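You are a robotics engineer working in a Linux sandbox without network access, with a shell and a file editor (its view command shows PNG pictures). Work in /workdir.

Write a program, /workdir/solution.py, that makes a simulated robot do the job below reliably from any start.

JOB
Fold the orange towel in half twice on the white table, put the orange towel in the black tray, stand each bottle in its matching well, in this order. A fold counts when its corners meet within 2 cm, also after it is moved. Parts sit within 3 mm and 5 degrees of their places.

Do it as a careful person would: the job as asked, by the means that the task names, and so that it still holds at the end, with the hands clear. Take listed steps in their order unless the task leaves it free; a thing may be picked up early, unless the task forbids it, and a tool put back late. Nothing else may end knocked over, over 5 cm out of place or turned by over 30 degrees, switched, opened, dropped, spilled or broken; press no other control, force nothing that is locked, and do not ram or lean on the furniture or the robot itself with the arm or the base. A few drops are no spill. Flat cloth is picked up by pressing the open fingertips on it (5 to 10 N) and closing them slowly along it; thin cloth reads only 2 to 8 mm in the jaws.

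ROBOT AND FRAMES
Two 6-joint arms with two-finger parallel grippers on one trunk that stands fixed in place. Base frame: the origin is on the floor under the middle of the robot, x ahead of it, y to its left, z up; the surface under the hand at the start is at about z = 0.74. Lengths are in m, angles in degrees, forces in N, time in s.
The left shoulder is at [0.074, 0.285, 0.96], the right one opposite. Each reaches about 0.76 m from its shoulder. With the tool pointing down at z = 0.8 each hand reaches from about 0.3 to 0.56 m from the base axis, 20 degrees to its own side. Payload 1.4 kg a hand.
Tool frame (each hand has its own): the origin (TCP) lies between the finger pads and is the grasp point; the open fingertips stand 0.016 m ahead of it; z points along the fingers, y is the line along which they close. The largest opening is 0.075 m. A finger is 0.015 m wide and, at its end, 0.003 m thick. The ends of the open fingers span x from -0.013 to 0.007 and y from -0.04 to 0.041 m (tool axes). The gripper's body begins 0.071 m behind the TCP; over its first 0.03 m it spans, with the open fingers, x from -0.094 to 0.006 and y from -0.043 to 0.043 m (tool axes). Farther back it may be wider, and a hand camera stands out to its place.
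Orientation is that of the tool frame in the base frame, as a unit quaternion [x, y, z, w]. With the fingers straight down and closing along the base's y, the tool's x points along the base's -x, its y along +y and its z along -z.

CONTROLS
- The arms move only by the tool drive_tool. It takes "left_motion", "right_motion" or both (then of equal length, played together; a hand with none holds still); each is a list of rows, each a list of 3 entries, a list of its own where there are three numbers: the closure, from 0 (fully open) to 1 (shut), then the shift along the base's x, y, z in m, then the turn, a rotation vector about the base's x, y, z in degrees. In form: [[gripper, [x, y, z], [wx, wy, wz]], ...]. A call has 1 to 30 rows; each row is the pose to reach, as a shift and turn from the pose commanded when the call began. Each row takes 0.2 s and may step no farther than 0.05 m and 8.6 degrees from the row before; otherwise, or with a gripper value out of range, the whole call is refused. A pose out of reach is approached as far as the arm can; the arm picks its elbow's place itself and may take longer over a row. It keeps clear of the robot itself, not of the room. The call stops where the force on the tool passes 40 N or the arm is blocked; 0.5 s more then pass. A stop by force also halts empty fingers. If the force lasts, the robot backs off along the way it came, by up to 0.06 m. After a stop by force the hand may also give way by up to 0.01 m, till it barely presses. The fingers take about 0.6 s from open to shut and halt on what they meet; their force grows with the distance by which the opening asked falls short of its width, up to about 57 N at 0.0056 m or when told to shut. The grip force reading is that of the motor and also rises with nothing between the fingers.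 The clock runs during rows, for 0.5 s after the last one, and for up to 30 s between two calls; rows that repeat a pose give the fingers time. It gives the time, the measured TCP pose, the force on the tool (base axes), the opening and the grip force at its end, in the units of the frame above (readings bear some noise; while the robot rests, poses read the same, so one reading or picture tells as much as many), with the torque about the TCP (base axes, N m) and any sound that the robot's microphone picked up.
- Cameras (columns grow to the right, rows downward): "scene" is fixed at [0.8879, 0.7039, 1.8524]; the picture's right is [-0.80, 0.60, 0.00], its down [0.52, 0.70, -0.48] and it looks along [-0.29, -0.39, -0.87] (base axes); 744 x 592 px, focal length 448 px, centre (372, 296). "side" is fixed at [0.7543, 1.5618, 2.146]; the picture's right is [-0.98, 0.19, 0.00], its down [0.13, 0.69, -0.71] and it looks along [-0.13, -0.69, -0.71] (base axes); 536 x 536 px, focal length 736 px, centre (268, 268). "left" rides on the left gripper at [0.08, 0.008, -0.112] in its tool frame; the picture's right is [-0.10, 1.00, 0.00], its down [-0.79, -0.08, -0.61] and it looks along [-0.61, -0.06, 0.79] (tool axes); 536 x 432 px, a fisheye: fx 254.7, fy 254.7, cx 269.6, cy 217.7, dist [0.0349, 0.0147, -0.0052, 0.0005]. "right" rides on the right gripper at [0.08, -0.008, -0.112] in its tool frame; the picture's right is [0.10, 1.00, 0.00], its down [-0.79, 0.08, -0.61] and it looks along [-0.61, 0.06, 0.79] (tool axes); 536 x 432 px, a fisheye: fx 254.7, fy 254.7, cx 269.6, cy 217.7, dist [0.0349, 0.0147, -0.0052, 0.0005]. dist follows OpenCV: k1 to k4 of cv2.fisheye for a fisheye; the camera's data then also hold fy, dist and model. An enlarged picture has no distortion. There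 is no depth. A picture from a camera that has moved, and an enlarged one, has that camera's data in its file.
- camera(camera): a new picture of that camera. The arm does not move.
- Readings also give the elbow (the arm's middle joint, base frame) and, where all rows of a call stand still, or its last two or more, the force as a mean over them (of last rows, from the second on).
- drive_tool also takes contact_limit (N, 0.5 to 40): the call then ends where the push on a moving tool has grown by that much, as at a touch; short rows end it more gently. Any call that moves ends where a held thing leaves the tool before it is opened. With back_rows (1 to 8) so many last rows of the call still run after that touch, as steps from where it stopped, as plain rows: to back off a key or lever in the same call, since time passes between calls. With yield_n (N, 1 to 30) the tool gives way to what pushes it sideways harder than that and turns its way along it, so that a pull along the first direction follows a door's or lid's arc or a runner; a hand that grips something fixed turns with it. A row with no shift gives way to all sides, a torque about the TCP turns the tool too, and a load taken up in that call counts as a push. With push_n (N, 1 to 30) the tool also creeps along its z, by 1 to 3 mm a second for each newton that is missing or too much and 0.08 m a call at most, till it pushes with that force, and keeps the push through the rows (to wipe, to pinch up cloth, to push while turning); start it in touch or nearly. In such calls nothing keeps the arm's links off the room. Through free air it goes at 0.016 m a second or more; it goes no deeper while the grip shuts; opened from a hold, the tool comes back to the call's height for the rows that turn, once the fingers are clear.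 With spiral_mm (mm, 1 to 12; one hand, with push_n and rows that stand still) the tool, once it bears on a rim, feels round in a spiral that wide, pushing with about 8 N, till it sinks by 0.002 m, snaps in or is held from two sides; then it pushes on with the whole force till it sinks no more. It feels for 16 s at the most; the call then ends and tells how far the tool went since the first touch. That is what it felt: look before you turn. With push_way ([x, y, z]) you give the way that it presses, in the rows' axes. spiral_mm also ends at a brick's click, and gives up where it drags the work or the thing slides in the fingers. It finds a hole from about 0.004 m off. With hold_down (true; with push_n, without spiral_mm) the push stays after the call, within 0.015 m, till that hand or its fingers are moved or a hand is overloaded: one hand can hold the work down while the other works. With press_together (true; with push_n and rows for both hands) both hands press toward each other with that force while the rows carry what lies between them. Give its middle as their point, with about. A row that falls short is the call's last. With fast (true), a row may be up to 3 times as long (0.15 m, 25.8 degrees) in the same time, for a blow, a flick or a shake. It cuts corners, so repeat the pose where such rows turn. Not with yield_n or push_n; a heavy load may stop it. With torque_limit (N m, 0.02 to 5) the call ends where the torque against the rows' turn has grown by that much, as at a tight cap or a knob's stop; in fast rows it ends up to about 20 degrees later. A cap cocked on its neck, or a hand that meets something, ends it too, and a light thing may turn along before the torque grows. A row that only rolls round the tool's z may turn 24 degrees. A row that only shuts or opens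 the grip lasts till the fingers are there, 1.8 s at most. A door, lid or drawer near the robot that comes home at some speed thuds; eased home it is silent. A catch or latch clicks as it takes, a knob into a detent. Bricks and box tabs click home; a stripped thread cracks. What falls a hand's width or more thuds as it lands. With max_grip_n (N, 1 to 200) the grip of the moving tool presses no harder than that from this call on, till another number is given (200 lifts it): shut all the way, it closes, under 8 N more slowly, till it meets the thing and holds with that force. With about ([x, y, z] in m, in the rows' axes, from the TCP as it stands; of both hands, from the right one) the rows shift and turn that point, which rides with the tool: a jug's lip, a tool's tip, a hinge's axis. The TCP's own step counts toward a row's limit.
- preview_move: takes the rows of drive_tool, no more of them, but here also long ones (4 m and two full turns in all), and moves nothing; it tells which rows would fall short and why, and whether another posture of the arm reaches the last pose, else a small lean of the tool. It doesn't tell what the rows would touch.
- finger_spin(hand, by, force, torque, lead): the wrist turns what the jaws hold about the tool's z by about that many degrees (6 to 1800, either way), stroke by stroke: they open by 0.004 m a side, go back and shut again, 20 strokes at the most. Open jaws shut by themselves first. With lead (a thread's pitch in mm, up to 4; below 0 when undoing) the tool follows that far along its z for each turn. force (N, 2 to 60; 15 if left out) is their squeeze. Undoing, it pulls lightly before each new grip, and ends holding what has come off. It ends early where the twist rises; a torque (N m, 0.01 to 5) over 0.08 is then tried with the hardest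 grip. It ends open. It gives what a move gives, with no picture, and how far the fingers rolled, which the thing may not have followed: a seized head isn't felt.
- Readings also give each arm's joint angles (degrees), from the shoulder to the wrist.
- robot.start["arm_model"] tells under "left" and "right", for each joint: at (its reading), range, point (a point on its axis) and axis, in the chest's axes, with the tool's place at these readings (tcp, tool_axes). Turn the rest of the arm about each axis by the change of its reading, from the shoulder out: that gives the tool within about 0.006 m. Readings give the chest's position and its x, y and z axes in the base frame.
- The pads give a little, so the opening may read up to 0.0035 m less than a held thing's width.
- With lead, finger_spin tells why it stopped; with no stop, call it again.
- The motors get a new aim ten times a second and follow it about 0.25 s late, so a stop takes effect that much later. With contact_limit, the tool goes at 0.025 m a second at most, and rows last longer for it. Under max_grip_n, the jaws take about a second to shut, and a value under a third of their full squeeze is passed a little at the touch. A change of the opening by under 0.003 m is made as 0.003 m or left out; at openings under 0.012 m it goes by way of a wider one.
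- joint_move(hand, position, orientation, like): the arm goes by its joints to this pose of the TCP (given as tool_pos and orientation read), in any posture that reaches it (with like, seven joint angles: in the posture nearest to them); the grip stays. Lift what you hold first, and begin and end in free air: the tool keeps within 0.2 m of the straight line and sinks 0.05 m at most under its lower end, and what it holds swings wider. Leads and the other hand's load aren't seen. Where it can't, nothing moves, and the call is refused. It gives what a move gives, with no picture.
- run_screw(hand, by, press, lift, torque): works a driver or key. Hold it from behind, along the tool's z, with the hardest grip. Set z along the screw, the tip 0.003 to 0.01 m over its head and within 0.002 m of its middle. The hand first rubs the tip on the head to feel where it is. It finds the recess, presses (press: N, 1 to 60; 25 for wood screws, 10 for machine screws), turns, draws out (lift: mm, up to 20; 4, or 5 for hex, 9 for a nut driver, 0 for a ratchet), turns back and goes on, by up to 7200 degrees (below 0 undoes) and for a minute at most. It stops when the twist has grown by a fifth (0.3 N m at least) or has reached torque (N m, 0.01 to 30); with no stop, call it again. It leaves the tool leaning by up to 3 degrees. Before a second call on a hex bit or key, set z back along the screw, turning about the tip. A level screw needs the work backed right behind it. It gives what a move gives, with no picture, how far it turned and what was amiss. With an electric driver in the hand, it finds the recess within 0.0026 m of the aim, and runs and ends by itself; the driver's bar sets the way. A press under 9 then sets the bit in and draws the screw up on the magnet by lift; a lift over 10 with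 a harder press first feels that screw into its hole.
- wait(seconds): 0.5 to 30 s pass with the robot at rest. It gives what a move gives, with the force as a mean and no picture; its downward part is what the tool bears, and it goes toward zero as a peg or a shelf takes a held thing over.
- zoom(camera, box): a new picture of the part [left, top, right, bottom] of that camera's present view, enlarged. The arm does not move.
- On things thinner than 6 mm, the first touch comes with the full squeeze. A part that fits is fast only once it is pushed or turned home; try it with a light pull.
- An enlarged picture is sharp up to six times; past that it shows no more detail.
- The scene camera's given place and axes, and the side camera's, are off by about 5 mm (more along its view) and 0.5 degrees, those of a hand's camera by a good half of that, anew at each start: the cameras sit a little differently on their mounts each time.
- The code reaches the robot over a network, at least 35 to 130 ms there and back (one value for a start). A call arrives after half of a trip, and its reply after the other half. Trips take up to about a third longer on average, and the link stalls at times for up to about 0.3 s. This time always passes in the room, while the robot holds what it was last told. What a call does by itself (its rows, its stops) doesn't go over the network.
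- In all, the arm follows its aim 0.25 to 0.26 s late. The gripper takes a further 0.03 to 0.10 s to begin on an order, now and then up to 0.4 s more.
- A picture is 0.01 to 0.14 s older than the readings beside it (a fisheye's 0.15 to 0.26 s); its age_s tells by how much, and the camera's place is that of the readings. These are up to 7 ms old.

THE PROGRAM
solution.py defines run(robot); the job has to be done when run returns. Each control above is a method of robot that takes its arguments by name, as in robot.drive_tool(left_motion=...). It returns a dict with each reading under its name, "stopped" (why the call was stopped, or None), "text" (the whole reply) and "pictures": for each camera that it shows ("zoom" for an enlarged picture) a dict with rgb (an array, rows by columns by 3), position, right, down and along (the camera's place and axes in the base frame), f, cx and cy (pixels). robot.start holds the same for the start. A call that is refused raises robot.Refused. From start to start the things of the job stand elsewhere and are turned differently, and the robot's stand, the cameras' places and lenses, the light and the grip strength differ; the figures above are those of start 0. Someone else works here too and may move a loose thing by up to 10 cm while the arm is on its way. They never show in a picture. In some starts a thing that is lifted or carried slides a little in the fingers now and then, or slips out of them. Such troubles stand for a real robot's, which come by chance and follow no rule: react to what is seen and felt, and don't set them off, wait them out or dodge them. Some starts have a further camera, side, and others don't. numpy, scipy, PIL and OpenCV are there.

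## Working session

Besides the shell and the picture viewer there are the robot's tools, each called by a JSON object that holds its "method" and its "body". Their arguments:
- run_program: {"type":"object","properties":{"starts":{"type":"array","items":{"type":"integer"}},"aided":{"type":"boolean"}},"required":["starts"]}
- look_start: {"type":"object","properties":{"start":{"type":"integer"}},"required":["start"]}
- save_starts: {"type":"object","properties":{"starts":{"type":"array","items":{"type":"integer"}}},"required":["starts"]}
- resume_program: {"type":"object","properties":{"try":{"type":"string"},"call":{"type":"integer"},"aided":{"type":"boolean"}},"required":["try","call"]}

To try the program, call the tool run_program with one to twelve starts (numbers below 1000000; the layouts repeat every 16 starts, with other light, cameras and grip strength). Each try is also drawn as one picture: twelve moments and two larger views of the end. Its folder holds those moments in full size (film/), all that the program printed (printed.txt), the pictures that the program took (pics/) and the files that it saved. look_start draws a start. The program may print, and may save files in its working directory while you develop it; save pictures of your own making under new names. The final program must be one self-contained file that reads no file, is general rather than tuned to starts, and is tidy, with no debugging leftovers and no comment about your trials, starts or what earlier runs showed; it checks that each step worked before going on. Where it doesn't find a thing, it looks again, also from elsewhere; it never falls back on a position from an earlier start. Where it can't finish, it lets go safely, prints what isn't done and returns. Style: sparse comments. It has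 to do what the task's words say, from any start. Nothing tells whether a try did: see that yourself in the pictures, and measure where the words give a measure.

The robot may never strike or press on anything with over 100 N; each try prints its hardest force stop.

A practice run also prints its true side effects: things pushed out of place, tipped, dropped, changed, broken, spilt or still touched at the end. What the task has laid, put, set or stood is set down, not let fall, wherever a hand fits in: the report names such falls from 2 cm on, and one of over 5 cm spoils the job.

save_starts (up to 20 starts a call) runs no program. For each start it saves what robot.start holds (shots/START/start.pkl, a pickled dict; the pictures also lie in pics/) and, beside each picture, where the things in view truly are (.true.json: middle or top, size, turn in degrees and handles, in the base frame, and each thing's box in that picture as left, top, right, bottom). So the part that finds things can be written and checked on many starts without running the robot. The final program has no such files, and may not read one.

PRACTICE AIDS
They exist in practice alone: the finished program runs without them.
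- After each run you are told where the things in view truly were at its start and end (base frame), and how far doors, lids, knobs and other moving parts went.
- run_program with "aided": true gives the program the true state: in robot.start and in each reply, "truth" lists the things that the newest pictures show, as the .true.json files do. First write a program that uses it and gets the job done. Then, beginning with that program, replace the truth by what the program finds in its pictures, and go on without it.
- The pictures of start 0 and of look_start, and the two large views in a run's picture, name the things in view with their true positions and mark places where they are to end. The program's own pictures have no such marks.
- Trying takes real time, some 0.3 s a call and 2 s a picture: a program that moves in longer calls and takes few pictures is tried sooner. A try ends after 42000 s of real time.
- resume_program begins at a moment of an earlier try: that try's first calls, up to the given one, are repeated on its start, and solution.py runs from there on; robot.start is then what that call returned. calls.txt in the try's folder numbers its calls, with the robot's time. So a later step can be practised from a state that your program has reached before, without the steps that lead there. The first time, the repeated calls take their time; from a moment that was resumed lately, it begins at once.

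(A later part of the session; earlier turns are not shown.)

```bash
cd /workdir; cat src/f_towel.py
```

```text
PATIENCE, MOST_PULLS = 10, 70
SLACK = [a + b for a in (0, 180) for b in range(-45, 46, 15)]
Hold = namedtuple('Hold', 'inset bite bank opening yaw tilt faces hem beyond')
HOLDS_BY_LAYERS = {1: (Hold(0.024, 0.022, 4, 0.068, 0, -20, ONE_LAYER, 0.039, (0.003, -0.016)),
                       Hold(0.024, 0.022, 4, 0.068, 0, -20, ONE_LAYER, 0.039, (-0.002, -0.011))),
                   2: (Hold(0.02, 0.018, 22, 0.075, 0, 28, ROLLED, 0.0, (0.003, 0.002)),
                       Hold(0.03, 0.027, 12, 0.072, -180, 28, TWO_LAYERS, 0.05, (0.0205, 0.009)))}
PLEATED, ASIDE = np.array([[0, 0.004], [-0.004, 0.003]]), 0.011


def carry(rig, paths, step):
    arrived = rig.together(paths, step)
    if any(arm.width < 0.001 for arm in paths):
        raise Setback('the towel left the fingers')
    if not arrived:
        raise Setback('the arms were held up')


class HeldEdge:
    """The near edge of the towel, held by its two corners and folded away from the robot.

    A loose corner is pinched up into a hem, which uses up some of its length (more if it is pleated) and springs open when let go.
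    The first fold is laid a little to one side, as its outer layer loses length in the second.
    """

    def __init__(self, rig, tray, right, left, layers):
        self.rig, self.tray, self.layers, self.corners = rig, tray, layers, {rig.right: right, rig.left: left}
        self.sign, self.holds = {rig.right: 1, rig.left: -1}, dict(zip(self.corners, HOLDS_BY_LAYERS[layers]))
        self.across, self.thick = heading(left.tip - right.tip), 0.005 * layers - 0.001
        self.span, self.pleated, self.aside, self.inset, self.tilt, self.grips = SIDE / layers, False, ASIDE, {}, {}, {}
        for arm, hold in self.holds.items():
            offset = hold.bite * way(self.across - 90) + self.sign[arm] * hold.inset * way(self.across)
            self.grips[arm] = offset, grip_rot(arm, self.corners[arm].tip + offset, self.across + hold.yaw, (0, -10, 10),
                                               leaning(self.across - 90, hold.bank), hold.tilt)
        self.reachable = all(rot is not None for _, rot in self.grips.values())

    def allow(self, shifts):
        """Shifts the places where the right and the left corner are to land, ahead and to the left."""
        self.holds = {arm: hold._replace(beyond=hold.beyond + by) for (arm, hold), by in zip(self.holds.items(), np.broadcast_to(shifts, (2, 2)))}

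    def take(self):
        """Grips both corners, notes how far in from the sides the fingers have shut, and gives the edge's middle."""
        left, tips = self.rig.left, []
        left.travel(*left.eased(at(self.corners[left].tip + [0.02, 0.02], TABLE + 0.15), self.grips[left][1]))
        for arm, corner in self.corners.items():
            tip, grip = scoop(arm, corner, *self.grips[arm], self.holds[arm].opening, corner_near, self.holds[arm].faces)
            self.tilt[arm] = math.degrees(math.asin(arm.rot[:2, 2] @ way(self.across + self.holds[arm].yaw)))
            self.inset[arm] = (grip - tip + self.grips[arm][0]) / 2 @ way(self.across) * self.sign[arm] - 0.002
            tips.append(tip)
        if self.layers == 2:
            self.span = (tips[1] - tips[0]) @ way(self.across)
        else:
            self.pleated, wrinkled = any(arm.width > 0.008 for arm in self.holds), np.clip(0.98 * SIDE - dist(*tips), -0.012, 0.012)
            self.allow(PLEATED * self.pleated - [0.35 * wrinkled, 0.0001 * (self.tilt[self.rig.right] - 20)])
        LOG('insets', list(self.inset.values()), dist(*tips), self.across, list(self.tilt.values()))
        LOG('snap', self.rig, at(sum(tips) / 2, 0.77), 0.04 + self.span / 2)
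        return sum(tips) / 2

    def pose(self, arm, lower, short, height, bank, across):
        """The pose that holds a corner so far short of its lower one, and so high."""
        hold, ahead = self.holds[arm], way(across - 90)
        flap = at((SIDE / 2 - short) * ahead, height)
        point = at(lower - SIDE / 2 * ahead + self.sign[arm] * self.inset[arm] * way(across), arm.floor) + flap - hold.hem * unit(flap)
        return arm.eased(point, leaning(across - 90, bank) @ tool_rot(across + hold.yaw, self.tilt[arm]))

    def move(self, legs, step=0.03):
        carry(self.rig, {arm: [leg[arm] for leg in legs] for arm in self.sign}, step)

    def sweep(self, middle, *legs, across=90):
        """Moves the edge through legs of (short, height, bank), as measured from the middle of the far edge."""
        self.move([{arm: self.pose(arm, middle - sign * (self.span - 0.006) / 2 * way(across), *leg, across)
                    for arm, sign in self.sign.items()} for leg in legs])

    def lower_corners(self, middle):
        """The free corners as each hand sees its own, and the heading of their edge; None if they lie badly."""
        lower = {}
        for arm, sign in self.sign.items():
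            guess, out = middle - [0, sign * self.span / 2], way(-45 * sign)
            shape = Shape.find(arm.look(), guess, 0.15, arm.floor + self.thick)
            good = [c.tip for c in (shape.corners + [shape.extreme(out)] if shape else [])
                    if (c.clean > 0.4 or self.layers > 1) and c.out @ out > 0.85 and dist(c.tip, guess) < 0.08]
            LOG('lower', arm.hand, guess, shape and [(c.tip, c.clean) for c in shape.corners if dist(c.tip, guess) < 0.09])
            if not good:
                return None
            lower[arm] = max(good, key=lambda tip: tip @ out)
        edge = lower[self.rig.left] - lower[self.rig.right]
        LOG('edge', np.linalg.norm(edge), heading(edge))
        return (lower, heading(edge)) if abs(np.linalg.norm(edge) - self.span) < 0.02 * self.layers and abs(heading(edge) - 90) < 10 * self.layers else None

    def land(self, lower, across):
        """Sets the held corners down on the free ones, along a path that brings the fold no farther than its place."""
        sag, ahead = {arm: np.zeros(3) for arm in lower}, way(across - 90)

        def over(short, height):
            slack = np.array([0, max(0, self.span - dist(*lower.values()))]) / 2
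            return {arm: self.pose(arm, tip + (self.holds[arm].beyond - self.sign[arm] * slack) @ way([across - 90, across]) + sag[arm][:2],
                                   short, height + 1.5 * self.thick + sag[arm][2], -30, across) for arm, tip in lower.items()}

        for legs in ([(0.085, 0.104)], [(0.064, 0.099), (0.043, 0.069), (0.03, 0.044)]):
            self.move([over(*leg) for leg in legs], 0.015)
            sag = {arm: arm.aim - arm.pos for arm in lower}
        for arm, sign in self.sign.items():
            view = self.tray.hide_wells(arm.look()) if arm is self.rig.right else arm.look()
            seen = corner_near(view, lower[arm], way(across - 90 - 45 * sign), arm.floor + self.holds[arm].faces, 0.025)
            LOG('lower', arm.hand, None if seen is None else 1000 * (seen - lower[arm]), 1000 * (arm.aim - arm.pos))
            lower[arm] = lower[arm] if seen is None else seen
        self.move([over(0.019, 0.024), over(0.011, 0.012)], 0.01)
        LOG('tips', [(1000 * (arm.tips - at(tip, arm.floor)), round(arm.width, 4), round(math.degrees(math.asin(arm.rot[:2, 2] @ ahead))), round(self.tilt[arm])) for arm, tip in lower.items()])
        LOG('snap', self.rig, at(sum(lower.values()) / 2 - 0.08 * ahead, 0.77), 0.05 + self.span / 2)
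        self.unroll({arm: tip + sag[arm][:2] for arm, tip in lower.items() if self.holds[arm].hem}, across, sag)
        for arm in lower:
            if not self.holds[arm].hem:
                arm.open(0.018 + self.thick, 4)
                arm.follow([arm.eased(arm.aim + at(out * ahead, rise), arm.aim_rot, about=np.zeros(3))
                            for out, rise in ((0.019, 0.012), (0.026, 0.06))], 0.02)
        LOG('snap', self.rig, at(sum(lower.values()) / 2 - 0.08 * ahead, 0.77), 0.05 + self.span / 2)

    def unroll(self, lower, across, sag):
        """Lets go so that the nearer finger flips the hem open."""
        ahead, width = way(across - 90), 0.04

        def pose(arm, short, height):
            hold = self.holds[arm]
            rot, inward = tool_rot(across + hold.yaw, self.tilt[arm]), hold.beyond[1] + self.sign[arm] * self.inset[arm]
            point = at(lower[arm] - short * ahead + inward * way(across), arm.floor + 0.01 * (self.layers - 1) + height + sag[arm][2])
            return arm.eased(point, rot, about=TIPS - np.sign(rot[:2, 1] @ ahead) * np.array([0, width / 2, 0]))

        for arm in lower:
            arm.grip = np.linspace(1, closure(width), 6)
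        self.rig.play({arm: arm.steps([pose(arm, 0.066, 0.018)], count=4) + [pose(arm, 0.066, 0.018)] * 3 for arm in lower}, max_grip_n=200)
        legs = (0.058, 0.019), (0.043, 0.026), (0.025, 0.031), (0.005, 0.031), (0.0, 0.06)
        self.rig.together({arm: [pose(arm, *leg) for leg in legs] for arm in lower}, 0.01)

    def stroking(self, arm, tip, short, height, bank, across):
        point = at(tip + np.array([-short, 0.02 * self.sign[arm]]) @ way([across - 90, across]), arm.floor + height)
        return arm.eased(point, leaning(across - 90, bank) @ tool_rot(across + self.holds[arm].yaw, self.tilt[arm]))

    def smooth(self, corners, across):
        """Strokes out the kinks that the fingers have left in the corners."""
        top = 2 * self.thick
        legs = [(0.045, top + 0.06), (0.045, top + 0.01), (0.012, top + 0.005)] + [(0.012, top / 2 - 0.012)] * 2 + [(0.012, top + 0.1)]
        for arm in corners:
            arm.grip = 1.0
        self.rig.together({arm: [self.stroking(arm, tip, *leg, 0, across) for leg in legs] for arm, tip in corners.items()}, 0.015)

    def iron(self, corners, across):
        """Runs the shut fingers close over the top layer and out to its corners, which opens a hem."""
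        top = 2 * LAYER + 0.004
        for arm in reversed(corners):
            arm.travel(*self.stroking(arm, corners[arm], 0.125, top + 0.05, -25, across), 0)
        for legs in ([(0.115, 0.02)], [(0.11, 0), (0.035, 0), (0.015, 0.006), (0, 0.012), (0, 0.1)]):
            sag = {arm: arm.aim - arm.pos for arm in corners}
            self.rig.together({arm: [self.stroking(arm, tip + sag[arm][:2], short, top + rise + sag[arm][2], -25, across) for short, rise in legs]
                               for arm, tip in corners.items()}, 0.008)

    def neaten(self, corners, across):
        """Smooths the corners, works on the top layer while it falls short, and gives what it still lacks."""
        self.smooth(corners, across)
        for left in (2, 1, 0):
            self.rig.right.park()
            if self.layers == 2:
                return square_up(self.rig.left, corners[self.rig.left], across)
            gap = 0.0
            for arm, sign in self.sign.items():
                corners[arm], short = ledges(self.rig.left, corners[arm], way([across - 90, across - 90 - 90 * sign]), 2)
                gap, self.aside = max(gap, short[0]), short[1]
            if gap < 0.013 or not left:
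                return gap
            self.iron(corners, across)

    def shake_out(self, end):
        """Hangs the towel up and lays it down again, brushing the table so that the far edge trails."""
        self.sweep(end, (0.03, 0.28, 0), (-0.07, 0.385, 0))
        self.rig.wait()
        LOG('snap', self.rig, at(end, 0.93), 0.28)
        LOG('hands', [1000 * arm.tips for arm in self.sign])
        self.sweep(end, (-0.05, 0.352, 0), (0.025, 0.338, 0), (0.06, 0.3, 0), (0.11, 0.25, 0), (0.165, 0.24, 5))

    def turn_over(self, end):
        """Hangs the towel up and lays it down the other way round, so that its free edge becomes the near one."""
        self.sweep(end, (0.11, 0.28, 0), (0.15, 0.385, 0))
        self.rig.wait()
        LOG('snap', self.rig, at(end - [0.12, 0], 0.93), 0.28)
        self.sweep(end, (0.14, 0.352, 0), (0.06, 0.338, 0), (0.025, 0.3, 0), (-0.015, 0.25, 0), (-0.09, 0.14, 0), (-0.14, 0.03, 10))
        LOG('snap', self.rig, at(end, 0.77), 0.28)
        for arm in self.sign:
            let_go(arm)

    def fold(self, end, flat):
        """Draws the towel in till the middle of its far edge lies here, folds it over and gives the gap between its corners.

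        On a towel that did not lie flat, a thick grip may be a corner that is turned under.
        """
        self.sweep(self.take() + SIDE * way(self.across - 90), (SIDE - 0.015, 0.06, 15), across=self.across)
        self.sweep(end, (0.15, 0.16, 12), (0.165, 0.24, 5))
        doubtful = not flat and any(arm.width > 0.007 for arm in self.sign)
        LOG('widths', [arm.width for arm in self.sign])
        for attempt in range(0 if doubtful else 3 - self.layers):
            if attempt or not flat:
                self.shake_out(end)
            LOG('snap', self.rig, at(end - [0.08, 0], 0.83), 0.1 + self.span / 2)
            self.sweep(end, (0.175 + 0.007 * self.pleated, 0.185, 0), (0.125, 0.128, -15) if self.layers == 1 else (0.112, 0.116, -15))
            lower = self.lower_corners(end)
            if lower:
                self.land(*lower)
                return self.neaten(*lower)
        if self.layers == 1:
            self.turn_over(end)
        raise Setback('the towel did not lie down straight')


class TowelJob:
    """Spreads the towel beside the tray, folds it twice and lays it in the tray."""

    def __init__(self, rig, tray):
        self.rig, self.tray, self.table = rig, tray, Table(tray)
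        self.brink = self.table.low[0] + 0.025
        self.low = np.array([max(self.brink + 0.04, 0.31), tray.middle[1] + TRAY_HALF[1] + 0.05])
        self.least = np.array([max(self.brink + 0.01, 0.26), self.low[1] - 0.035])
        self.middle, self.folds, self.doubled, self.hoists, self.loose = self.low + SIDE / 2, 0, False, 0, 45
        self.gap, self.aside, self.pulls, self.stubborn = 0.0, ASIDE, 0, False

    def survey(self, half=0.2):
        """Looks at the towel from above; again if it was seen only in part or at a slant, or not at all."""
        shape, points = None, self.middle + box_rim(np.array([half, half]), 3)
        for shift in ([0, 0], [0.15, 0], [0, 0.2], [0, -0.25], [0.2, 0.2]):
            view, first = self.rig.left.overlook(at(points, TABLE)), shape is None
            shape = Shape.find(view, points.mean(0), table=self.table) or shape
            if shape is None:
                points = self.low + SIDE / 2 + shift + box_rim(np.array([0.2, 0.2]), 3)
            elif first and shape.area > 0.75 * SIDE ** 2 and any(c.clean < 0.3 and shape.masked(c.tip) for c in shape.quad.values()):
                points = np.concatenate([tip + box_rim(np.array([0.02, 0.02]), 1) for tip in shape.oblong()[0]])
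            elif first and (shape.hidden.mean() > 0.15 or shape.hidden[shape.rim[:, 0] < shape.middle[0]].any()
                            or shape.area < 0.065 and dist(view.pos[:2], shape.middle) > 0.16):
                points = (shape.rim + unit(shape.rim - shape.middle) * (0.06 * shape.hidden[:, None] + 0.01))[::15]
< truncated lines 236-299 >
...tip_rot(corner) is not None:
                LOG('pull', (0.0, name, corner, self.within_reach(goal)))
                return name, corner, self.within_reach(goal)
        return 'C', Corner(shape.middle, way(0), 0.0, 180.0), self.low + SIDE / 2

    def grab(self, corner, misses):
        """Pinches a corner with the left hand, farther in if it is ragged or was missed; gives the hand's turn and how far in."""
        rot = self.tip_rot(corner)
        inset, *how = (0.015, 0.06, tip_near, 0.007) if corner.clean > 0.6 and not misses else (0.03 + 0.01 * min(misses, 3), 0.07, None, 1)
        pinch(self.rig.left, corner, -corner.out * inset, rot, *how)
        return rot, inset

    def drag(self, corner, goal, misses):
        arm, (rot, inset) = self.rig.left, self.grab(corner, misses)
        yaw = heading(-rot[:, 0])
        spin = np.clip(wrap(heading(goal - self.low - SIDE / 2) - heading(corner.out)), -45, 45)
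        spin = wrap(np.clip(wrap(yaw + spin - arm.radial(goal)), -90, 90) + arm.radial(goal) - yaw)
        start, end = arm.tips[:2], goal - way(heading(corner.out) + spin) * inset
        path = [arm.eased(at(start + (end - start) * t, arm.floor + 0.03), turn(UP, spin * t) @ rot) for t in (0.25, 0.5, 0.75, 1)]
        arm.follow(path + [arm.eased(at(end, arm.floor + 0.012), path[-1][1])], 0.03)
        let_go(arm)

    def untuck(self, shape, name):
        """Lifts an edge beyond a corner that is turned under, so that this falls out, and sets it down with the corner trailing."""
        arm, opposite, ends = self.rig.left, shape.neighbour(name, 2), [shape.neighbour(name, k) for k in (1, 3)]
        missing = sum(ends) - opposite
        gone = shape.nearest(missing) - missing
        for end in sorted(ends, key=lambda end: -unit(end - missing) @ gone):
            back = unit(end - missing)
            hang = float(np.clip(2 * gone @ back + 0.025, 0.08, 0.095))
            edge = Corner(shape.nearest(missing + (hang + 0.02) * back), unit(end - opposite), 0.0, 180.0)
            rot = self.tip_rot(edge)
            if rot is not None:
                break
        LOG('pull', (0.0, 'untuck', edge, missing))
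        grip = pinch(arm, edge, -0.018 * edge.out, rot, 0.055, None, 1)[1]
        legs = (-0.2, 0.1, 0.5), (-0.5, 0.3, 1.1), (-0.5, 0.3, 1.1), (-0.3, 0.42, 0.8), (0, 0.53, 0.5), (0.22, 0.6, 0.17)
        arm.follow([arm.eased(at(grip + hang * (far * back - inward * edge.out), arm.floor + hang * height), rot) for far, inward, height in legs], 0.02)
        LOG('snap', self.rig, at(grip, 0.78), 0.17)
        let_go(arm)
        corner = self.survey().corner(heading(0.6 * edge.out - back))
        LOG('pull', (0.0, 'freed', corner, missing))
        self.drag(corner._replace(clean=1.0), self.within_reach(missing + 0.03 * unit(missing - opposite)), 0)

    def hoist(self, shape, misses):
        """Hangs the towel from a corner, so that its layers fall apart, and lays it down trailing."""
        corners = [shape.corner(out) for out in np.roll((45, 315, 135, 225), -self.hoists)]
        corners = [corner for corner in corners if self.tip_rot(corner) is not None] + [Corner(shape.middle, way(0), 0.0, 180.0)]
        corner = max(corners, key=lambda corner: corner.clean > 0.6)
        LOG('pull', (0.0, 'hoist', corner, self.low))
        arm, rot, legs = self.rig.left, self.grab(corner, misses)[0], [(0.12, 0.2, 0.3), (0.25, 0.27, 0.47), (0.25, 0.27, 0.47)]
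        self.hoists += 1
        carry(self.rig, {arm: [arm.eased(at(self.low + leg[:2], TABLE + leg[2]), rot) for leg in legs]}, 0.035)
        LOG('snap', self.rig, at(self.low + [0.25, 0.27], 0.98), 0.3)
        legs = [(0.23, 0.26, 0.39), (0.16, 0.2, 0.27), (0.08, 0.12, 0.13), (0.03, 0.06, 0.035), (0.02, 0.05, 0.015)]
        arm.follow([arm.eased(at(self.low + leg[:2], arm.floor + leg[2]), rot) for leg in legs], 0.03)
        let_go(arm)
        self.middle, self.doubled = self.low + 0.18, False

    @staticmethod
    def tucked(streak):
        """The corner that has stayed short of its place through these pulls and shapes, though drawn taut twice, or None."""
        short = {name: min((sum(max(shape.lack(name, k), 0) for k in (1, 2, 3)) for _, shape in streak), default=0) for name in DIAGONALS}
        name = max(short, key=short.get)
        taut = sum(wrap(DIAGONALS.get(pull, 0) - DIAGONALS[name], 180) == 0 for pull, _ in streak)
        return name if short[name] > 0.055 and taut > 1 else None

    def spread(self):
        pulled, streak, misses, rumpled = [], [], 0, 0
        while self.pulls < MOST_PULLS:
            self.pulls += 1
            shape = self.survey(0.21 if pulled or self.hoists else 0.15)
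            if not misses:
                streak = streak + [(pulled and pulled[-1] or 'C', shape)] if shape.area > 0.75 * SIDE ** 2 and not shape.flat else []
            rumpled = (rumpled + 1) * (shape.area < 0.72 * SIDE ** 2)
            tucked = self.tucked(streak)
            self.stubborn |= bool(tucked) or self.pulls > PATIENCE
            if self.ready(shape):
                return shape
            name, corner, goal = self.next_pull(shape, pulled)
            try:
                if self.doubled or rumpled > 9:
                    self.hoist(shape, misses)
                    pulled, rumpled = [], 0
                elif tucked:
                    pulled, streak = pulled + ['C'], []
                    self.untuck(shape, tucked)
                else:
                    self.drag(corner, goal, misses)
                    pulled.append(name)
                misses = 0
            except Setback as setback:
                LOG('setback', setback)
                let_go(self.rig.left)
                pulled, misses = pulled + [name] * (misses > 0), misses + 1
        raise Setback('the towel would not lie flat')

    def fold_across(self):
        shape = self.spread()
        LOG('stage', 'fold1', shape.flat)
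        self.fold(HeldEdge(self.rig, self.tray, shape.quad['NR'], shape.quad['NL'], 1), max(self.brink + 0.17, 0.42), shape.flat)

    def fold(self, edge, far, flat=True):
        end = np.array([far, self.low[1] + edge.span / 2])
        self.gap = edge.fold(end, flat)
        self.aside, self.middle = edge.aside, end - [SIDE / 4, 0]

    def measure(self):
        """The outline and its rectangle, if the towel lies as it should after the folds so far."""
        shape = self.survey(SIDE / self.folds / 3 + 0.05)
        box, full = shape.oblong()
        size = sorted([dist(box[0], box[1]), dist(box[0], box[3])])
        self.along = wrap(heading(max(box[1] - box[0], box[3] - box[0], key=np.linalg.norm)) + 45, 180) - 45
        LOG('oblong', size, full, heading(box[1] - box[0]))
        LOG('snap', self.rig, at(shape.middle, 0.75), SIDE / self.folds * 0.65)
        whole = [full > 0.8 and abs(size[0] - SIDE / 2) < 0.035 and abs(size[1] - long) < 0.025 + long / 12 for long in (SIDE, SIDE / 2)]
        if not whole[self.folds - 1]:
            self.folds, self.doubled = whole[0] + 2 * whole[1], not any(whole) and shape.area < 0.65 * SIDE ** 2
            raise Setback('the fold came out crooked')
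        return shape, box

    def slide(self, arm, start, goal, spin, yaws=range(-120, 121, 10)):
        """Presses the open fingers on the middle of the folded towel and moves it along, turning it by spin."""
        yaw = min(yaws, key=lambda a: max(abs(a - arm.radial(start)), abs(a + spin - arm.radial(goal(1)))))
        pose = lambda xy, z, share: arm.eased(at(xy, z), tool_rot(yaw + spin * share), 22)
        arm.travel(*pose(start, TABLE + 0.06, 0), MAX_OPEN)
        sag = (arm.aim - arm.pos)[:2]
        arm.follow([pose(start + sag, z, 0) for z in (TABLE + 0.035, TABLE - 0.006)], 0.008)
        LOG('press', 1000 * (arm.tips - at(start, TABLE)), rig_force(arm))
        shares = np.linspace(0, 1, 5 + int(abs(spin) / 6))[1:]
        arm.follow([pose(start + (goal(t) - start) * min(1, 2 * t) + sag, TABLE - 0.006, t) for t in shares], 0.015)
        arm.shift(UP * 0.06)
        self.middle = goal(1)

    def swivel(self, box):
        """Turns the strip till it points away from the robot."""
        along = self.along
        goal = lambda t: np.array([0.355 + SIDE / 2, self.low[1] + np.abs(way(along * (1 - t))) @ [SIDE / 4, SIDE / 2 + 0.02]])
        self.slide(self.rig.left, box.mean(0), goal, -along - np.clip(along / 4, -9, 9), along + np.array([-270, -90, 90, 270]))

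    def fold_along(self):
        for _ in range(4):
            shape, box = self.measure()
            across = heading(box[1] - box[0])
            if dist(box[0], box[1]) < dist(box[0], box[3]) and abs(across - 90) < 15 and box[:2, 0].min() > 0.32:
                edge = HeldEdge(self.rig, self.tray, shape.extreme(way(across + 135)), shape.extreme(way(across + 45)), 2)
                if edge.reachable:
                    LOG('stage', 'take2')
                    edge.allow(np.clip(self.aside - ASIDE, -0.007, 0.01) * np.array([-0.25, 0.8]))
                    return self.fold(edge, max(self.brink + 0.15, 0.41))
            self.swivel(box)
        raise Setback('the strip could not be turned')

    def line_up(self, place):
        """Brings the folded towel to a place with its last fold towards the tray, and gives the middle of that fold.

        It is turned close by, where the hand stands upright and both fingers bear on it.
        """
        wanted, pivot = heading(self.tray.rot[:, 0]) + 135, np.array([max(self.brink + 0.14, 0.37), self.low[1] + 0.115])
        for left in range(6, -1, -1):
            shape, box = self.measure()
            LOG('order')
            middle = box.mean(0)
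            self.loose = heading(max(box - middle, key=lambda v: v @ way(self.loose)))
            spin = wrap(wanted - self.loose)
            LOG('loose', self.loose, spin)
            if abs(spin) < 8 and dist(middle, place) < 0.02 or not left:
                return Corner(shape.nearest(box[[0, 3]].mean(0)), unit(box[0] - box[1]), 0.0, 180.0)
            goal = pivot if abs(spin) > 25 else place + 0.006 * unit(place - middle)
            step = spin / math.ceil(abs(spin) / 115 + 1e-6)
            self.slide(self.rig.left, middle, lambda t: goal, step + np.clip(step / 4, -9, 9))
            self.loose += 0.9 * step

    def stow(self):
        """Takes the towel by its last fold and draws it low over the wells into the tray.

        The hand grips banked and then rights itself: the slack that this gives the upper layers keeps them from shifting.
        """
        arm, edge = self.rig.right, self.line_up(self.tray.place(0.005, TRAY_HALF[1] + 0.06 + SIDE / 4)[:2])
        self.rig.left.park()
        self.tray = find_tray(arm, self.tray)
        inward, into, offset = heading(-edge.out), heading(self.tray.rot[:, 1]), -0.024 * edge.out
        rot = grip_rot(arm, edge.tip + offset, inward - 90, bank=leaning(inward, 33), least=0)
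        start = (at(scoop(arm, edge, offset, rot, MAX_OPEN, edge_near, ROLLED + 0.003)[1], 0) - self.tray.middle) @ self.tray.rot[:, 1]
        pose = lambda y, z, bank: arm.eased(at(self.tray.place(0.005, y), arm.floor + z), leaning(into, bank) @ tool_rot(into - 90))
        end = BAY - SIDE / 4 + 0.026
        LOG('snap', self.rig, at(arm.tips[:2] + [0, 0.06], 0.76), 0.14)
        carry(self.rig, {arm: [pose(start - 0.005, 0.035, 10), pose(0.18, 0.066, -10), pose(0.125, 0.068, -20), pose(0.07, 0.066, -20)]}, 0.02)
        LOG('bank', round(math.degrees(math.asin(arm.rot[1, 2]))), round(1000 * (arm.tips[2] - TABLE)))
        LOG('snap', self.rig, at(arm.tips[:2] + [0, 0.06], 0.78), 0.16)
        self.middle = self.tray.middle[:2]
        carry(self.rig, {arm: [pose(0.04, 0.05, -27), pose(0, 0.03, -33), pose(-0.05, 0.022, -35), pose(end, 0.02, -35), pose(end, 0.014, -5)]}, 0.02)
        LOG('snap', self.rig, at(arm.tips[:2] + [0, 0.06], 0.76), 0.16)
        arm.grip = np.linspace(1, closure(0.045), 6)
        arm.follow([pose(end, 0.014, -5)] * 7 + [pose(end - 0.004, 0.035, 0), pose(end - 0.004, 0.08, 0), pose(end + 0.02, 0.16, 0)], 0.015, max_grip_n=200)

    def settle(self):
        """Checks that the towel lies within the tray's walls, slides it there if it does not, and checks its corners again."""
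        arm = self.rig.right
        for left in (2, 1, 0):
            self.tray = find_tray(arm, self.tray)
            shape, bay = Shape.find(arm.look(), self.tray.middle, 0.35, TABLE + RIM, self.table), self.tray.place(0, BAY)[:2]
            LOG('snap', self.rig, self.tray.place(0, BAY), 0.16)
            if shape is None or self.tray.gap(shape.middle) > 0.03:
                self.folds, self.middle = 2, self.low + SIDE / 2 if shape is None else shape.middle
                raise Setback('the towel is not in the tray')
            local = (shape.rim - bay) @ self.tray.rot[:2, :2]
            LOG('stowed', 1000 * local.min(0), 1000 * local.max(0), shape.area / SIDE ** 2, shape.oblong()[1])
            if (np.abs(local) < BAY_HALF + 0.008).all():
                across = heading(-self.tray.rot[:, 0])
                self.gap = square_up(arm, shape.extreme(way(across - 45)).tip, across)
                return
            start = bay + np.clip(shape.middle - bay, -0.06, 0.06)
            if left:
                self.slide(arm, start, lambda t: start + bay - shape.middle, 0)
        raise Setback('the towel hangs out of the tray')

    def lay_off(self):
        """Frees both hands after a setback; what they still hold is drawn out along the table, not dropped."""
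        rig = self.rig
        for arm in (rig.right, rig.left):
            if arm.grip < 0.9 or arm.width < 0.001:
                let_go(arm)
                arm.park()
        homes = {rig.right: self.low, rig.left: self.low + [0, SIDE / (1 + self.folds)]}
        holding = [arm for arm in homes if arm.grip > 0.9]
        if holding and self.folds < 2:
            legs = [(0.2, 0.3), (0.17, 0.17), (0, 0.06), (0, 0.015)] if max(arm.pos[2] for arm in holding) > TABLE + 0.1 else [(0, 0.015)]
            rig.together({arm: [arm.eased(at(homes[arm] + [x, 0], arm.floor + z), arm.aim_rot) for x, z in legs] for arm in holding})
        for arm in holding:
            arm.follow([(arm.aim + UP * (arm.floor + 0.02 + RIM * (self.tray.gap(arm.tips) < 0.02) - arm.tips[2]), arm.aim_rot)], 0.02)
            let_go(arm)
            arm.park()

    def work(self):
        """Folds and stows the towel, going back a step where one has failed; tells whether it lies in the tray."""
        for _ in range(9):
            try:
                for self.folds, step in list(enumerate((self.fold_across, self.fold_along, self.stow, self.settle)))[self.folds:]:
                    LOG('stage', step.__name__)
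                    step()
                return True
            except Setback as setback:
                LOG('setback', setback)
                self.lay_off()
                if self.folds == 2 and self.tray.gap(self.middle) < 0.03:
                    self.folds = 3
        return False
```

```bash
cd /workdir; sed -n 232,302p src/f_towel.py; cat dev/s_tw3.py dev/s_to.py; cat dev/dbg2.py
```

```text
                points = np.concatenate([tip + box_rim(np.array([0.02, 0.02]), 1) for tip in shape.oblong()[0]])
            elif first and (shape.hidden.mean() > 0.15 or shape.hidden[shape.rim[:, 0] < shape.middle[0]].any()
                            or shape.area < 0.065 and dist(view.pos[:2], shape.middle) > 0.16):
                points = (shape.rim + unit(shape.rim - shape.middle) * (0.06 * shape.hidden[:, None] + 0.01))[::15]
            else:
                break
        if shape is None:
            raise Setback('the towel is not to be seen')
        self.middle = shape.middle
        LOG('shape', shape)
        return shape

    def ready(self, shape):
        """Whether the hands can take the near corners, and the towel lies flat or, where pulls do not help, can be shaken out."""
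        right, left, base = shape.quad['NR'], shape.quad['NL'], self.rig.right.kin.base
        spread = shape.flat or self.stubborn and shape.whole(right, left)
        return (spread and abs(heading(left.tip - right.tip) - 90) < 22 and right.tip[1] > self.low[1] - 0.042
                and min(right.tip[0], left.tip[0]) > max(self.brink, 0.275)
                and dist(right.tip, base) < 0.572 and HeldEdge(self.rig, self.tray, right, left, 1).reachable)

    def tip_rot(self, corner):
        """How the left hand takes the towel at a point of its rim; None where it can't, as beside the tray or over the table's edge."""
        if corner.tip[0] > max(self.brink - 0.005, 0.22) and self.tray.gap(corner.tip - 0.02 * corner.out) > 0.03:
            return grip_rot(self.rig.left, corner.tip, heading(corner.out), SLACK)

    def unfurling(self, shape, pulled):
        """Corners worth dragging while the towel is rumpled, each with its goal, the best first."""
        corners = dict(shape.quad, L=shape.extreme(way(90)))
        goals = {'NR': [0, 0.035], 'NL': [0.02, 0.51], 'FL': [0.36, 0.5], 'FR': [SIDE + 0.03, 0.02], 'L': [0.28, 0.52]}
        if not pulled and shape.area < 0.5 * SIDE ** 2:
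            wishes = [('L', 0.1)]
        elif corners['NR'].clean < 0.3:
            wishes = [('FL', 0.09), ('NR', 0.05)]
        elif corners['NL'].clean < 0.3:
            wishes = [('NR', 0.14), ('FR', 0.09), ('NL', 0.06)]
        else:
            wishes = [('NR', 0.06), ('FR', 0.09), ('NL', 0.12)]
        spent = pulled[-2:] if set(pulled[-2:]) in ({'NR', 'FL'}, {'NL', 'FR'}) else pulled[-1:]
        for name, least in wishes + [(name, 0.04) for name in ('FL', 'FR', 'NR', 'NL', 'L')]:
            corner, goal = corners[name], self.low + goals[name]
            if name not in spent and dist(goal, corner.tip) > least and unit(goal - corner.tip) @ corner.out > -0.2:
                yield name, corner, goal

    def tautening(self, shape, pulled, choosy):
        """As unfurling, for a towel that is nearly flat; it is drawn only about along a diagonal, as any other pull pleats it."""
        corners, pulls = shape.quad, []
        across = dict(zip(corners, np.roll([c.tip for c in corners.values()], 2, 0)))
        lacks = {name: SIDE * 2 ** 0.5 - 0.015 - dist(c.tip, across[name]) for name, c in corners.items()}
        for name, corner in corners.items():
            if corner.clean > 0.25 and not (choosy and (name in pulled[-1:] or not shape.flat and lacks[name] < max(lacks.values()) - 0.008)):
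                out = unit(corner.tip - across[name])
                place = self.low + [0.005, -0.008] + SIDE / 2 * (1 + 2 ** 0.5 * way(DIAGONALS[name]))
                along = max((place - corner.tip) @ out, 0.03 if shape.flat else 0.035 + max(lacks[name], 0.01) * 0.8 + 0.005 * np.clip(len(pulled) - 5, 0, 8))
                aside = np.clip((place - corner.tip) @ way(heading(out) + 90), -0.7 * along, 0.7 * along)
                goal = corner.tip + along * out + aside * way(heading(out) + 90)
                pulls.append((dist(goal, place) + 0.05 * pulled[-4:].count(name), name, corner, goal))
        return [pull[1:] for pull in sorted(pulls, key=lambda pull: pull[0])]

    def within_reach(self, goal):
        base, goal = self.rig.left.kin.base, np.clip(goal, self.least, self.table.high - 0.03)
        return base + unit(goal - base) * min(dist(goal, base), 0.7)

    def next_pull(self, shape, pulled):
        """The corner to drag next and where to; dragging unfurls whatever trails behind."""
        nearly = shape.area > 0.78 * SIDE ** 2 and sum(c.clean > 0.25 for c in shape.quad.values()) > 1
        pulls = self.tautening(shape, pulled, True) + self.tautening(shape, pulled, False) if nearly else []
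        for name, corner, goal in itertools.chain(pulls, self.unfurling(shape, pulled)):
            if (goal > self.least).all() and self.tip_rot(corner) is not None:
                LOG('pull', (0.0, name, corner, self.within_reach(goal)))
                return name, corner, self.within_reach(goal)
        return 'C', Corner(shape.middle, way(0), 0.0, 180.0), self.low + SIDE / 2


def stage(robot):
    rig = Rig(robot)
    _state['most'] = 640
    TowelJob(rig, true_arms(rig)).work()
    rig.right.park()


def stage(robot):
    rig, tray = resumed(robot)
    job = TowelJob(rig, tray)
    job.stubborn = True
    _state['most'] = 330
    for _ in range(3):
        try:
            job.fold_across()
            job.folds = 1
            job.measure()
            return
        except Setback as setback:
            LOG('setback', setback)
            job.lay_off()


import os, pickle, traceback
np.set_printoptions(precision=4, suppress=True, linewidth=200)
_log = open('log.txt', 'a', buffering=1)
_state = {'t': 0, 'calls': 0, 'pic': 0, 'marks': []}


def rig_force(arm):
    return arm.rig.last[arm.hand + '_contact_force']


def stack(C):
    M = (1000 * C).round().astype(int)
    print('   raw', M.tolist(), file=_log)
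    if max(dist(p, q) for p in C for q in C) > 0.3 and np.ptp(C[:, 0]) > np.ptp(C[:, 1]):
        M = M[np.argsort(M[:, 0])]
        return [v.tolist() for pair in (M[:2], M[2:]) for pair in [pair[np.argsort(pair[:, 2])]] for v in (pair[0], pair[1] - pair[0])]
    if max(dist(p, q) for p in C for q in C) < 0.1:
        M = M[_state.get('order', np.argsort(M[:, 2]))]
        return ('ALL', round(1000 * max(dist(p[:2], q[:2]) for p in C for q in C)), M[0].tolist(), (M[1:] - M[0]).tolist())
    M = M[np.argsort(M[:, 1])]
    out = []
    for pair in (M[:2], M[2:]):
        pair = pair[np.argsort(pair[:, 2])]
        out += [pair[0].tolist(), (pair[1] - pair[0]).tolist()]
    return out


NAMES = {'green': 'wax', 'yellow': 'compound', 'blue': 'sealant', 'red': 'polish', 'white': 'glaze'}


def true_of(name):
    return next((t for t in _state.get('all', []) if t['name'] == name and 'centre' in t), None)


def _fmt(a):
    if isinstance(a, Bottle):
        t = true_of(NAMES[a.colour] + ' bottle')
        return f'foot {_fmt(1000 * a.foot)} err {t and _fmt(1000 * (a.point(a.height / 2) - t["centre"]))}'
    if isinstance(a, (float, np.floating)):
        return f'{a:.4f}'
    if isinstance(a, np.ndarray) and a.size and np.abs(a).max() > 1.5:
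        return str(a.round(1))
    if isinstance(a, (list, tuple)):
        return '(' + ' '.join(_fmt(b) for b in a) + ')'
    return str(a)


def LOG(tag, *a):
    if tag == 'call':
        arm, astray = a
        known = ('time', 'left_', 'right_', 'chest', 'left joints', 'right joints', 'stops so far')
        ex = ' | '.join(l for l in arm.rig.last['text'].split('\n') if not l.startswith(known))
        if not (ex or astray):
            return
        a = (arm.hand, 'astray' if astray else '', 1000 * (arm.pos - arm.aim), round(angle(arm.rot, arm.aim_rot), 1), ex[:160])
    if tag in ('shape', 'pull'):
        _state['marks'].append((_state['pic'], tag, (a[0].rim, a[0].hidden, [tuple(c) for c in a[0].corners]) if tag == 'shape' else (a[0][1], tuple(a[0][2]), a[0][3])))
        pickle.dump(_state['marks'], open('marks.pkl', 'wb'))
        a = (a[0].area / SIDE ** 2, a[0].hidden.mean(), _state.get('towel')) if tag == 'shape' else (a[0][0], a[0][1], a[0][2].tip, a[0][2].clean, a[0][3])
    if tag == 'view':
        return keep_view(a[0], [a[1]], args=a[2:])
    if tag == 'gap' and _state.get('corners') is not None:
        a = (*a, stack(_state['corners']))
    if tag == 'order':
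        if _state.get('corners') is not None:
            _state['order'] = np.argsort(_state['corners'][:, 2])
        return
    if tag == 'keep':
        rig, tray = a
        pickle.dump(({x.hand: (x.offsets, x.mount) for x in (rig.left, rig.right)}, vars(tray)), open(f'/workdir/dev/starts/{start_no()}_cal.pkl', 'wb'))
        return
    if tag == 'hang' and not _state.get('hang'):
        return
    if tag in ('snap', 'hang'):
        tag = 'snap'
        if not _state.get('aided'):
            return
        rig, P, half = a
        v = rig.robot.start['pictures']['scene']
        q = np.array([v['right'], v['down'], v['along']]) @ (P - v['position'])
        c, h = np.array([v['cx'], v['cy']]) + v['f'] * q[:2] / q[2], half * v['f'] / q[2]
        H, W = v['rgb'].shape[:2]
        rig.robot.zoom(camera='scene', box=[int(max(0, c[0] - h * W / H)), int(max(0, c[1] - h)), int(min(W, c[0] + h * W / H)), int(min(H, c[1] + h))])
        C = _state.get('corners')
        a = () if C is None else stack(C)
    if tag == 'stub':
        arm, out = a
        seen = tip_near(arm.look(), arm.tips[:2], out, arm.tips[2] + 0.003, 0.04)
        C = _state['corners']
        a = (arm.hand, None if seen is None else 1000 * (seen - arm.tips[:2]), 1000 * (C[np.linalg.norm(C - arm.tips, axis=1).argmin()] - arm.tips))
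    if tag == 'side':
        if not _state.get('close'):
            return
        a[0].robot.zoom(camera='left', box=[90, 10, 450, 300])
        tag, a = 'snap', stack(_state['corners'])
    if tag == 'landed':
        if not _state.get('close'):
            return
        for arm in (a[0].left, a[0].right)[:3 - len(a)]:
            arm.look([150, 110, 390, 303])
        a = [round(arm.lowest - arm.floor, 4) for arm in (a[0].left, a[0].right)]
    if tag == 'sight':
        b, t = true_of(NAMES[a[-1]] + ' bottle'), true_of('black tray')
        if b and t:
            well = np.array(t['centre']) + turn(UP, t['yaw'] + 90) @ [(a[-2] - 2) * WELL_PITCH, WELL_ROW, 0.015]
            a = (*a[:-2], 'true', 1000 * (well - at(b['centre'], b['foot_top_z'][0])), b['tilt'])
    if tag == 'placed':
        b, t = true_of(NAMES[a[1]] + ' bottle'), true_of('black tray')
        a = (a[1], b and (b['centre'], b['tilt']), t and (t['centre'], t['yaw']))
    if tag == 'truth':
        a = (*a, _state.get('towel'))
    print(f"[{_state['calls']} p{_state['pic']}]", tag, *map(_fmt, a), file=_log)


class Proxy:
    def __init__(self, robot):
        self._r, self.Refused = robot, robot.Refused
        self.start = robot.start
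        _state['aided'] = 'truth' in self.start
        if self.start['time'] > 0.1:
            self.start.update(robot.wait(seconds=0.5))
            _state['aided'] = True
            self.start.update(pickle.load(open(f'/workdir/dev/starts/{start_no()}.pkl', 'rb')))
        else:
            os.makedirs('/workdir/dev/starts', exist_ok=True)
            pickle.dump({k: self.start[k] for k in ('arm_model', 'pictures')}, open(f'/workdir/dev/starts/{start_no()}.pkl', 'wb'))

    def __getattr__(self, name):
        def call(**k):
            assert _state['calls'] < _state.get('most', 1100), 'too many calls'
            r = getattr(self._r, name)(**k)
            _state['calls'] += 1
            _state['t'] = r.get('time', _state['t'])
            if name in ('camera', 'zoom'):
                _state['pic'] += 1
                _state['all'] = r.get('truth', [])
                for t in r.get('truth', []):
                    if t['name'] == 'black tray' and 'centre' in t:
                        if dist(t['centre'], _state.setdefault('tray', t['centre'])) > 0.0015:
                            LOG('traymoved', 1000 * (np.array(t['centre']) - _state['tray']))
                            _state['tray'] = t['centre']
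                    if t['name'] == 'orange towel' and 'own_corners' in t:
                        _state['corners'] = np.array(t['own_corners'])
                        _state['towel'] = (1000 * _state['corners'][:, :2]).round().astype(int).tolist(), t['lies_open']
            return r
        return call


def start_no():
    return int(os.getcwd().split('start')[-1].split('_')[0])


def resumed(robot):
    rig = Rig(robot)
    arms, tray = pickle.load(open(f'/workdir/dev/starts/{start_no()}_cal.pkl', 'rb'))
    for arm in (rig.left, rig.right):
        arm.offsets, arm.mount = arms[arm.hand]
        arm.aim, arm.aim_rot = arm.pos, arm.rot
    t = Tray(tray['middle'], 0)
    vars(t).update(tray)
    return rig, t


_run = run


def run(robot):
    try:
        globals().get('stage', _run)(Proxy(robot))
        LOG('end', _state['t'])
    except Exception:
        LOG('crash', traceback.format_exc())


def cached(robot):
    if robot.start['time'] < 0.1 and not os.path.exists(f'/workdir/dev/starts/{start_no()}_cal.pkl'):
        rig = Rig(robot)
        return rig, true_arms(rig)
    rig, tray = resumed(robot)
    if robot.start['time'] < 0.1:
        rig.left.park()
        rig.right.park()
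    return rig, tray


def keep_view(name, views, **more):
    pickle.dump(dict(views=[(v.pos, v.rot, v.f, v.c, v.k, v.rgb.astype(np.float16), v.clear) for v in views], corners=_state.get('corners'), **more), open(f'{name}_{_state["pic"]}.pkl', 'wb'))
```

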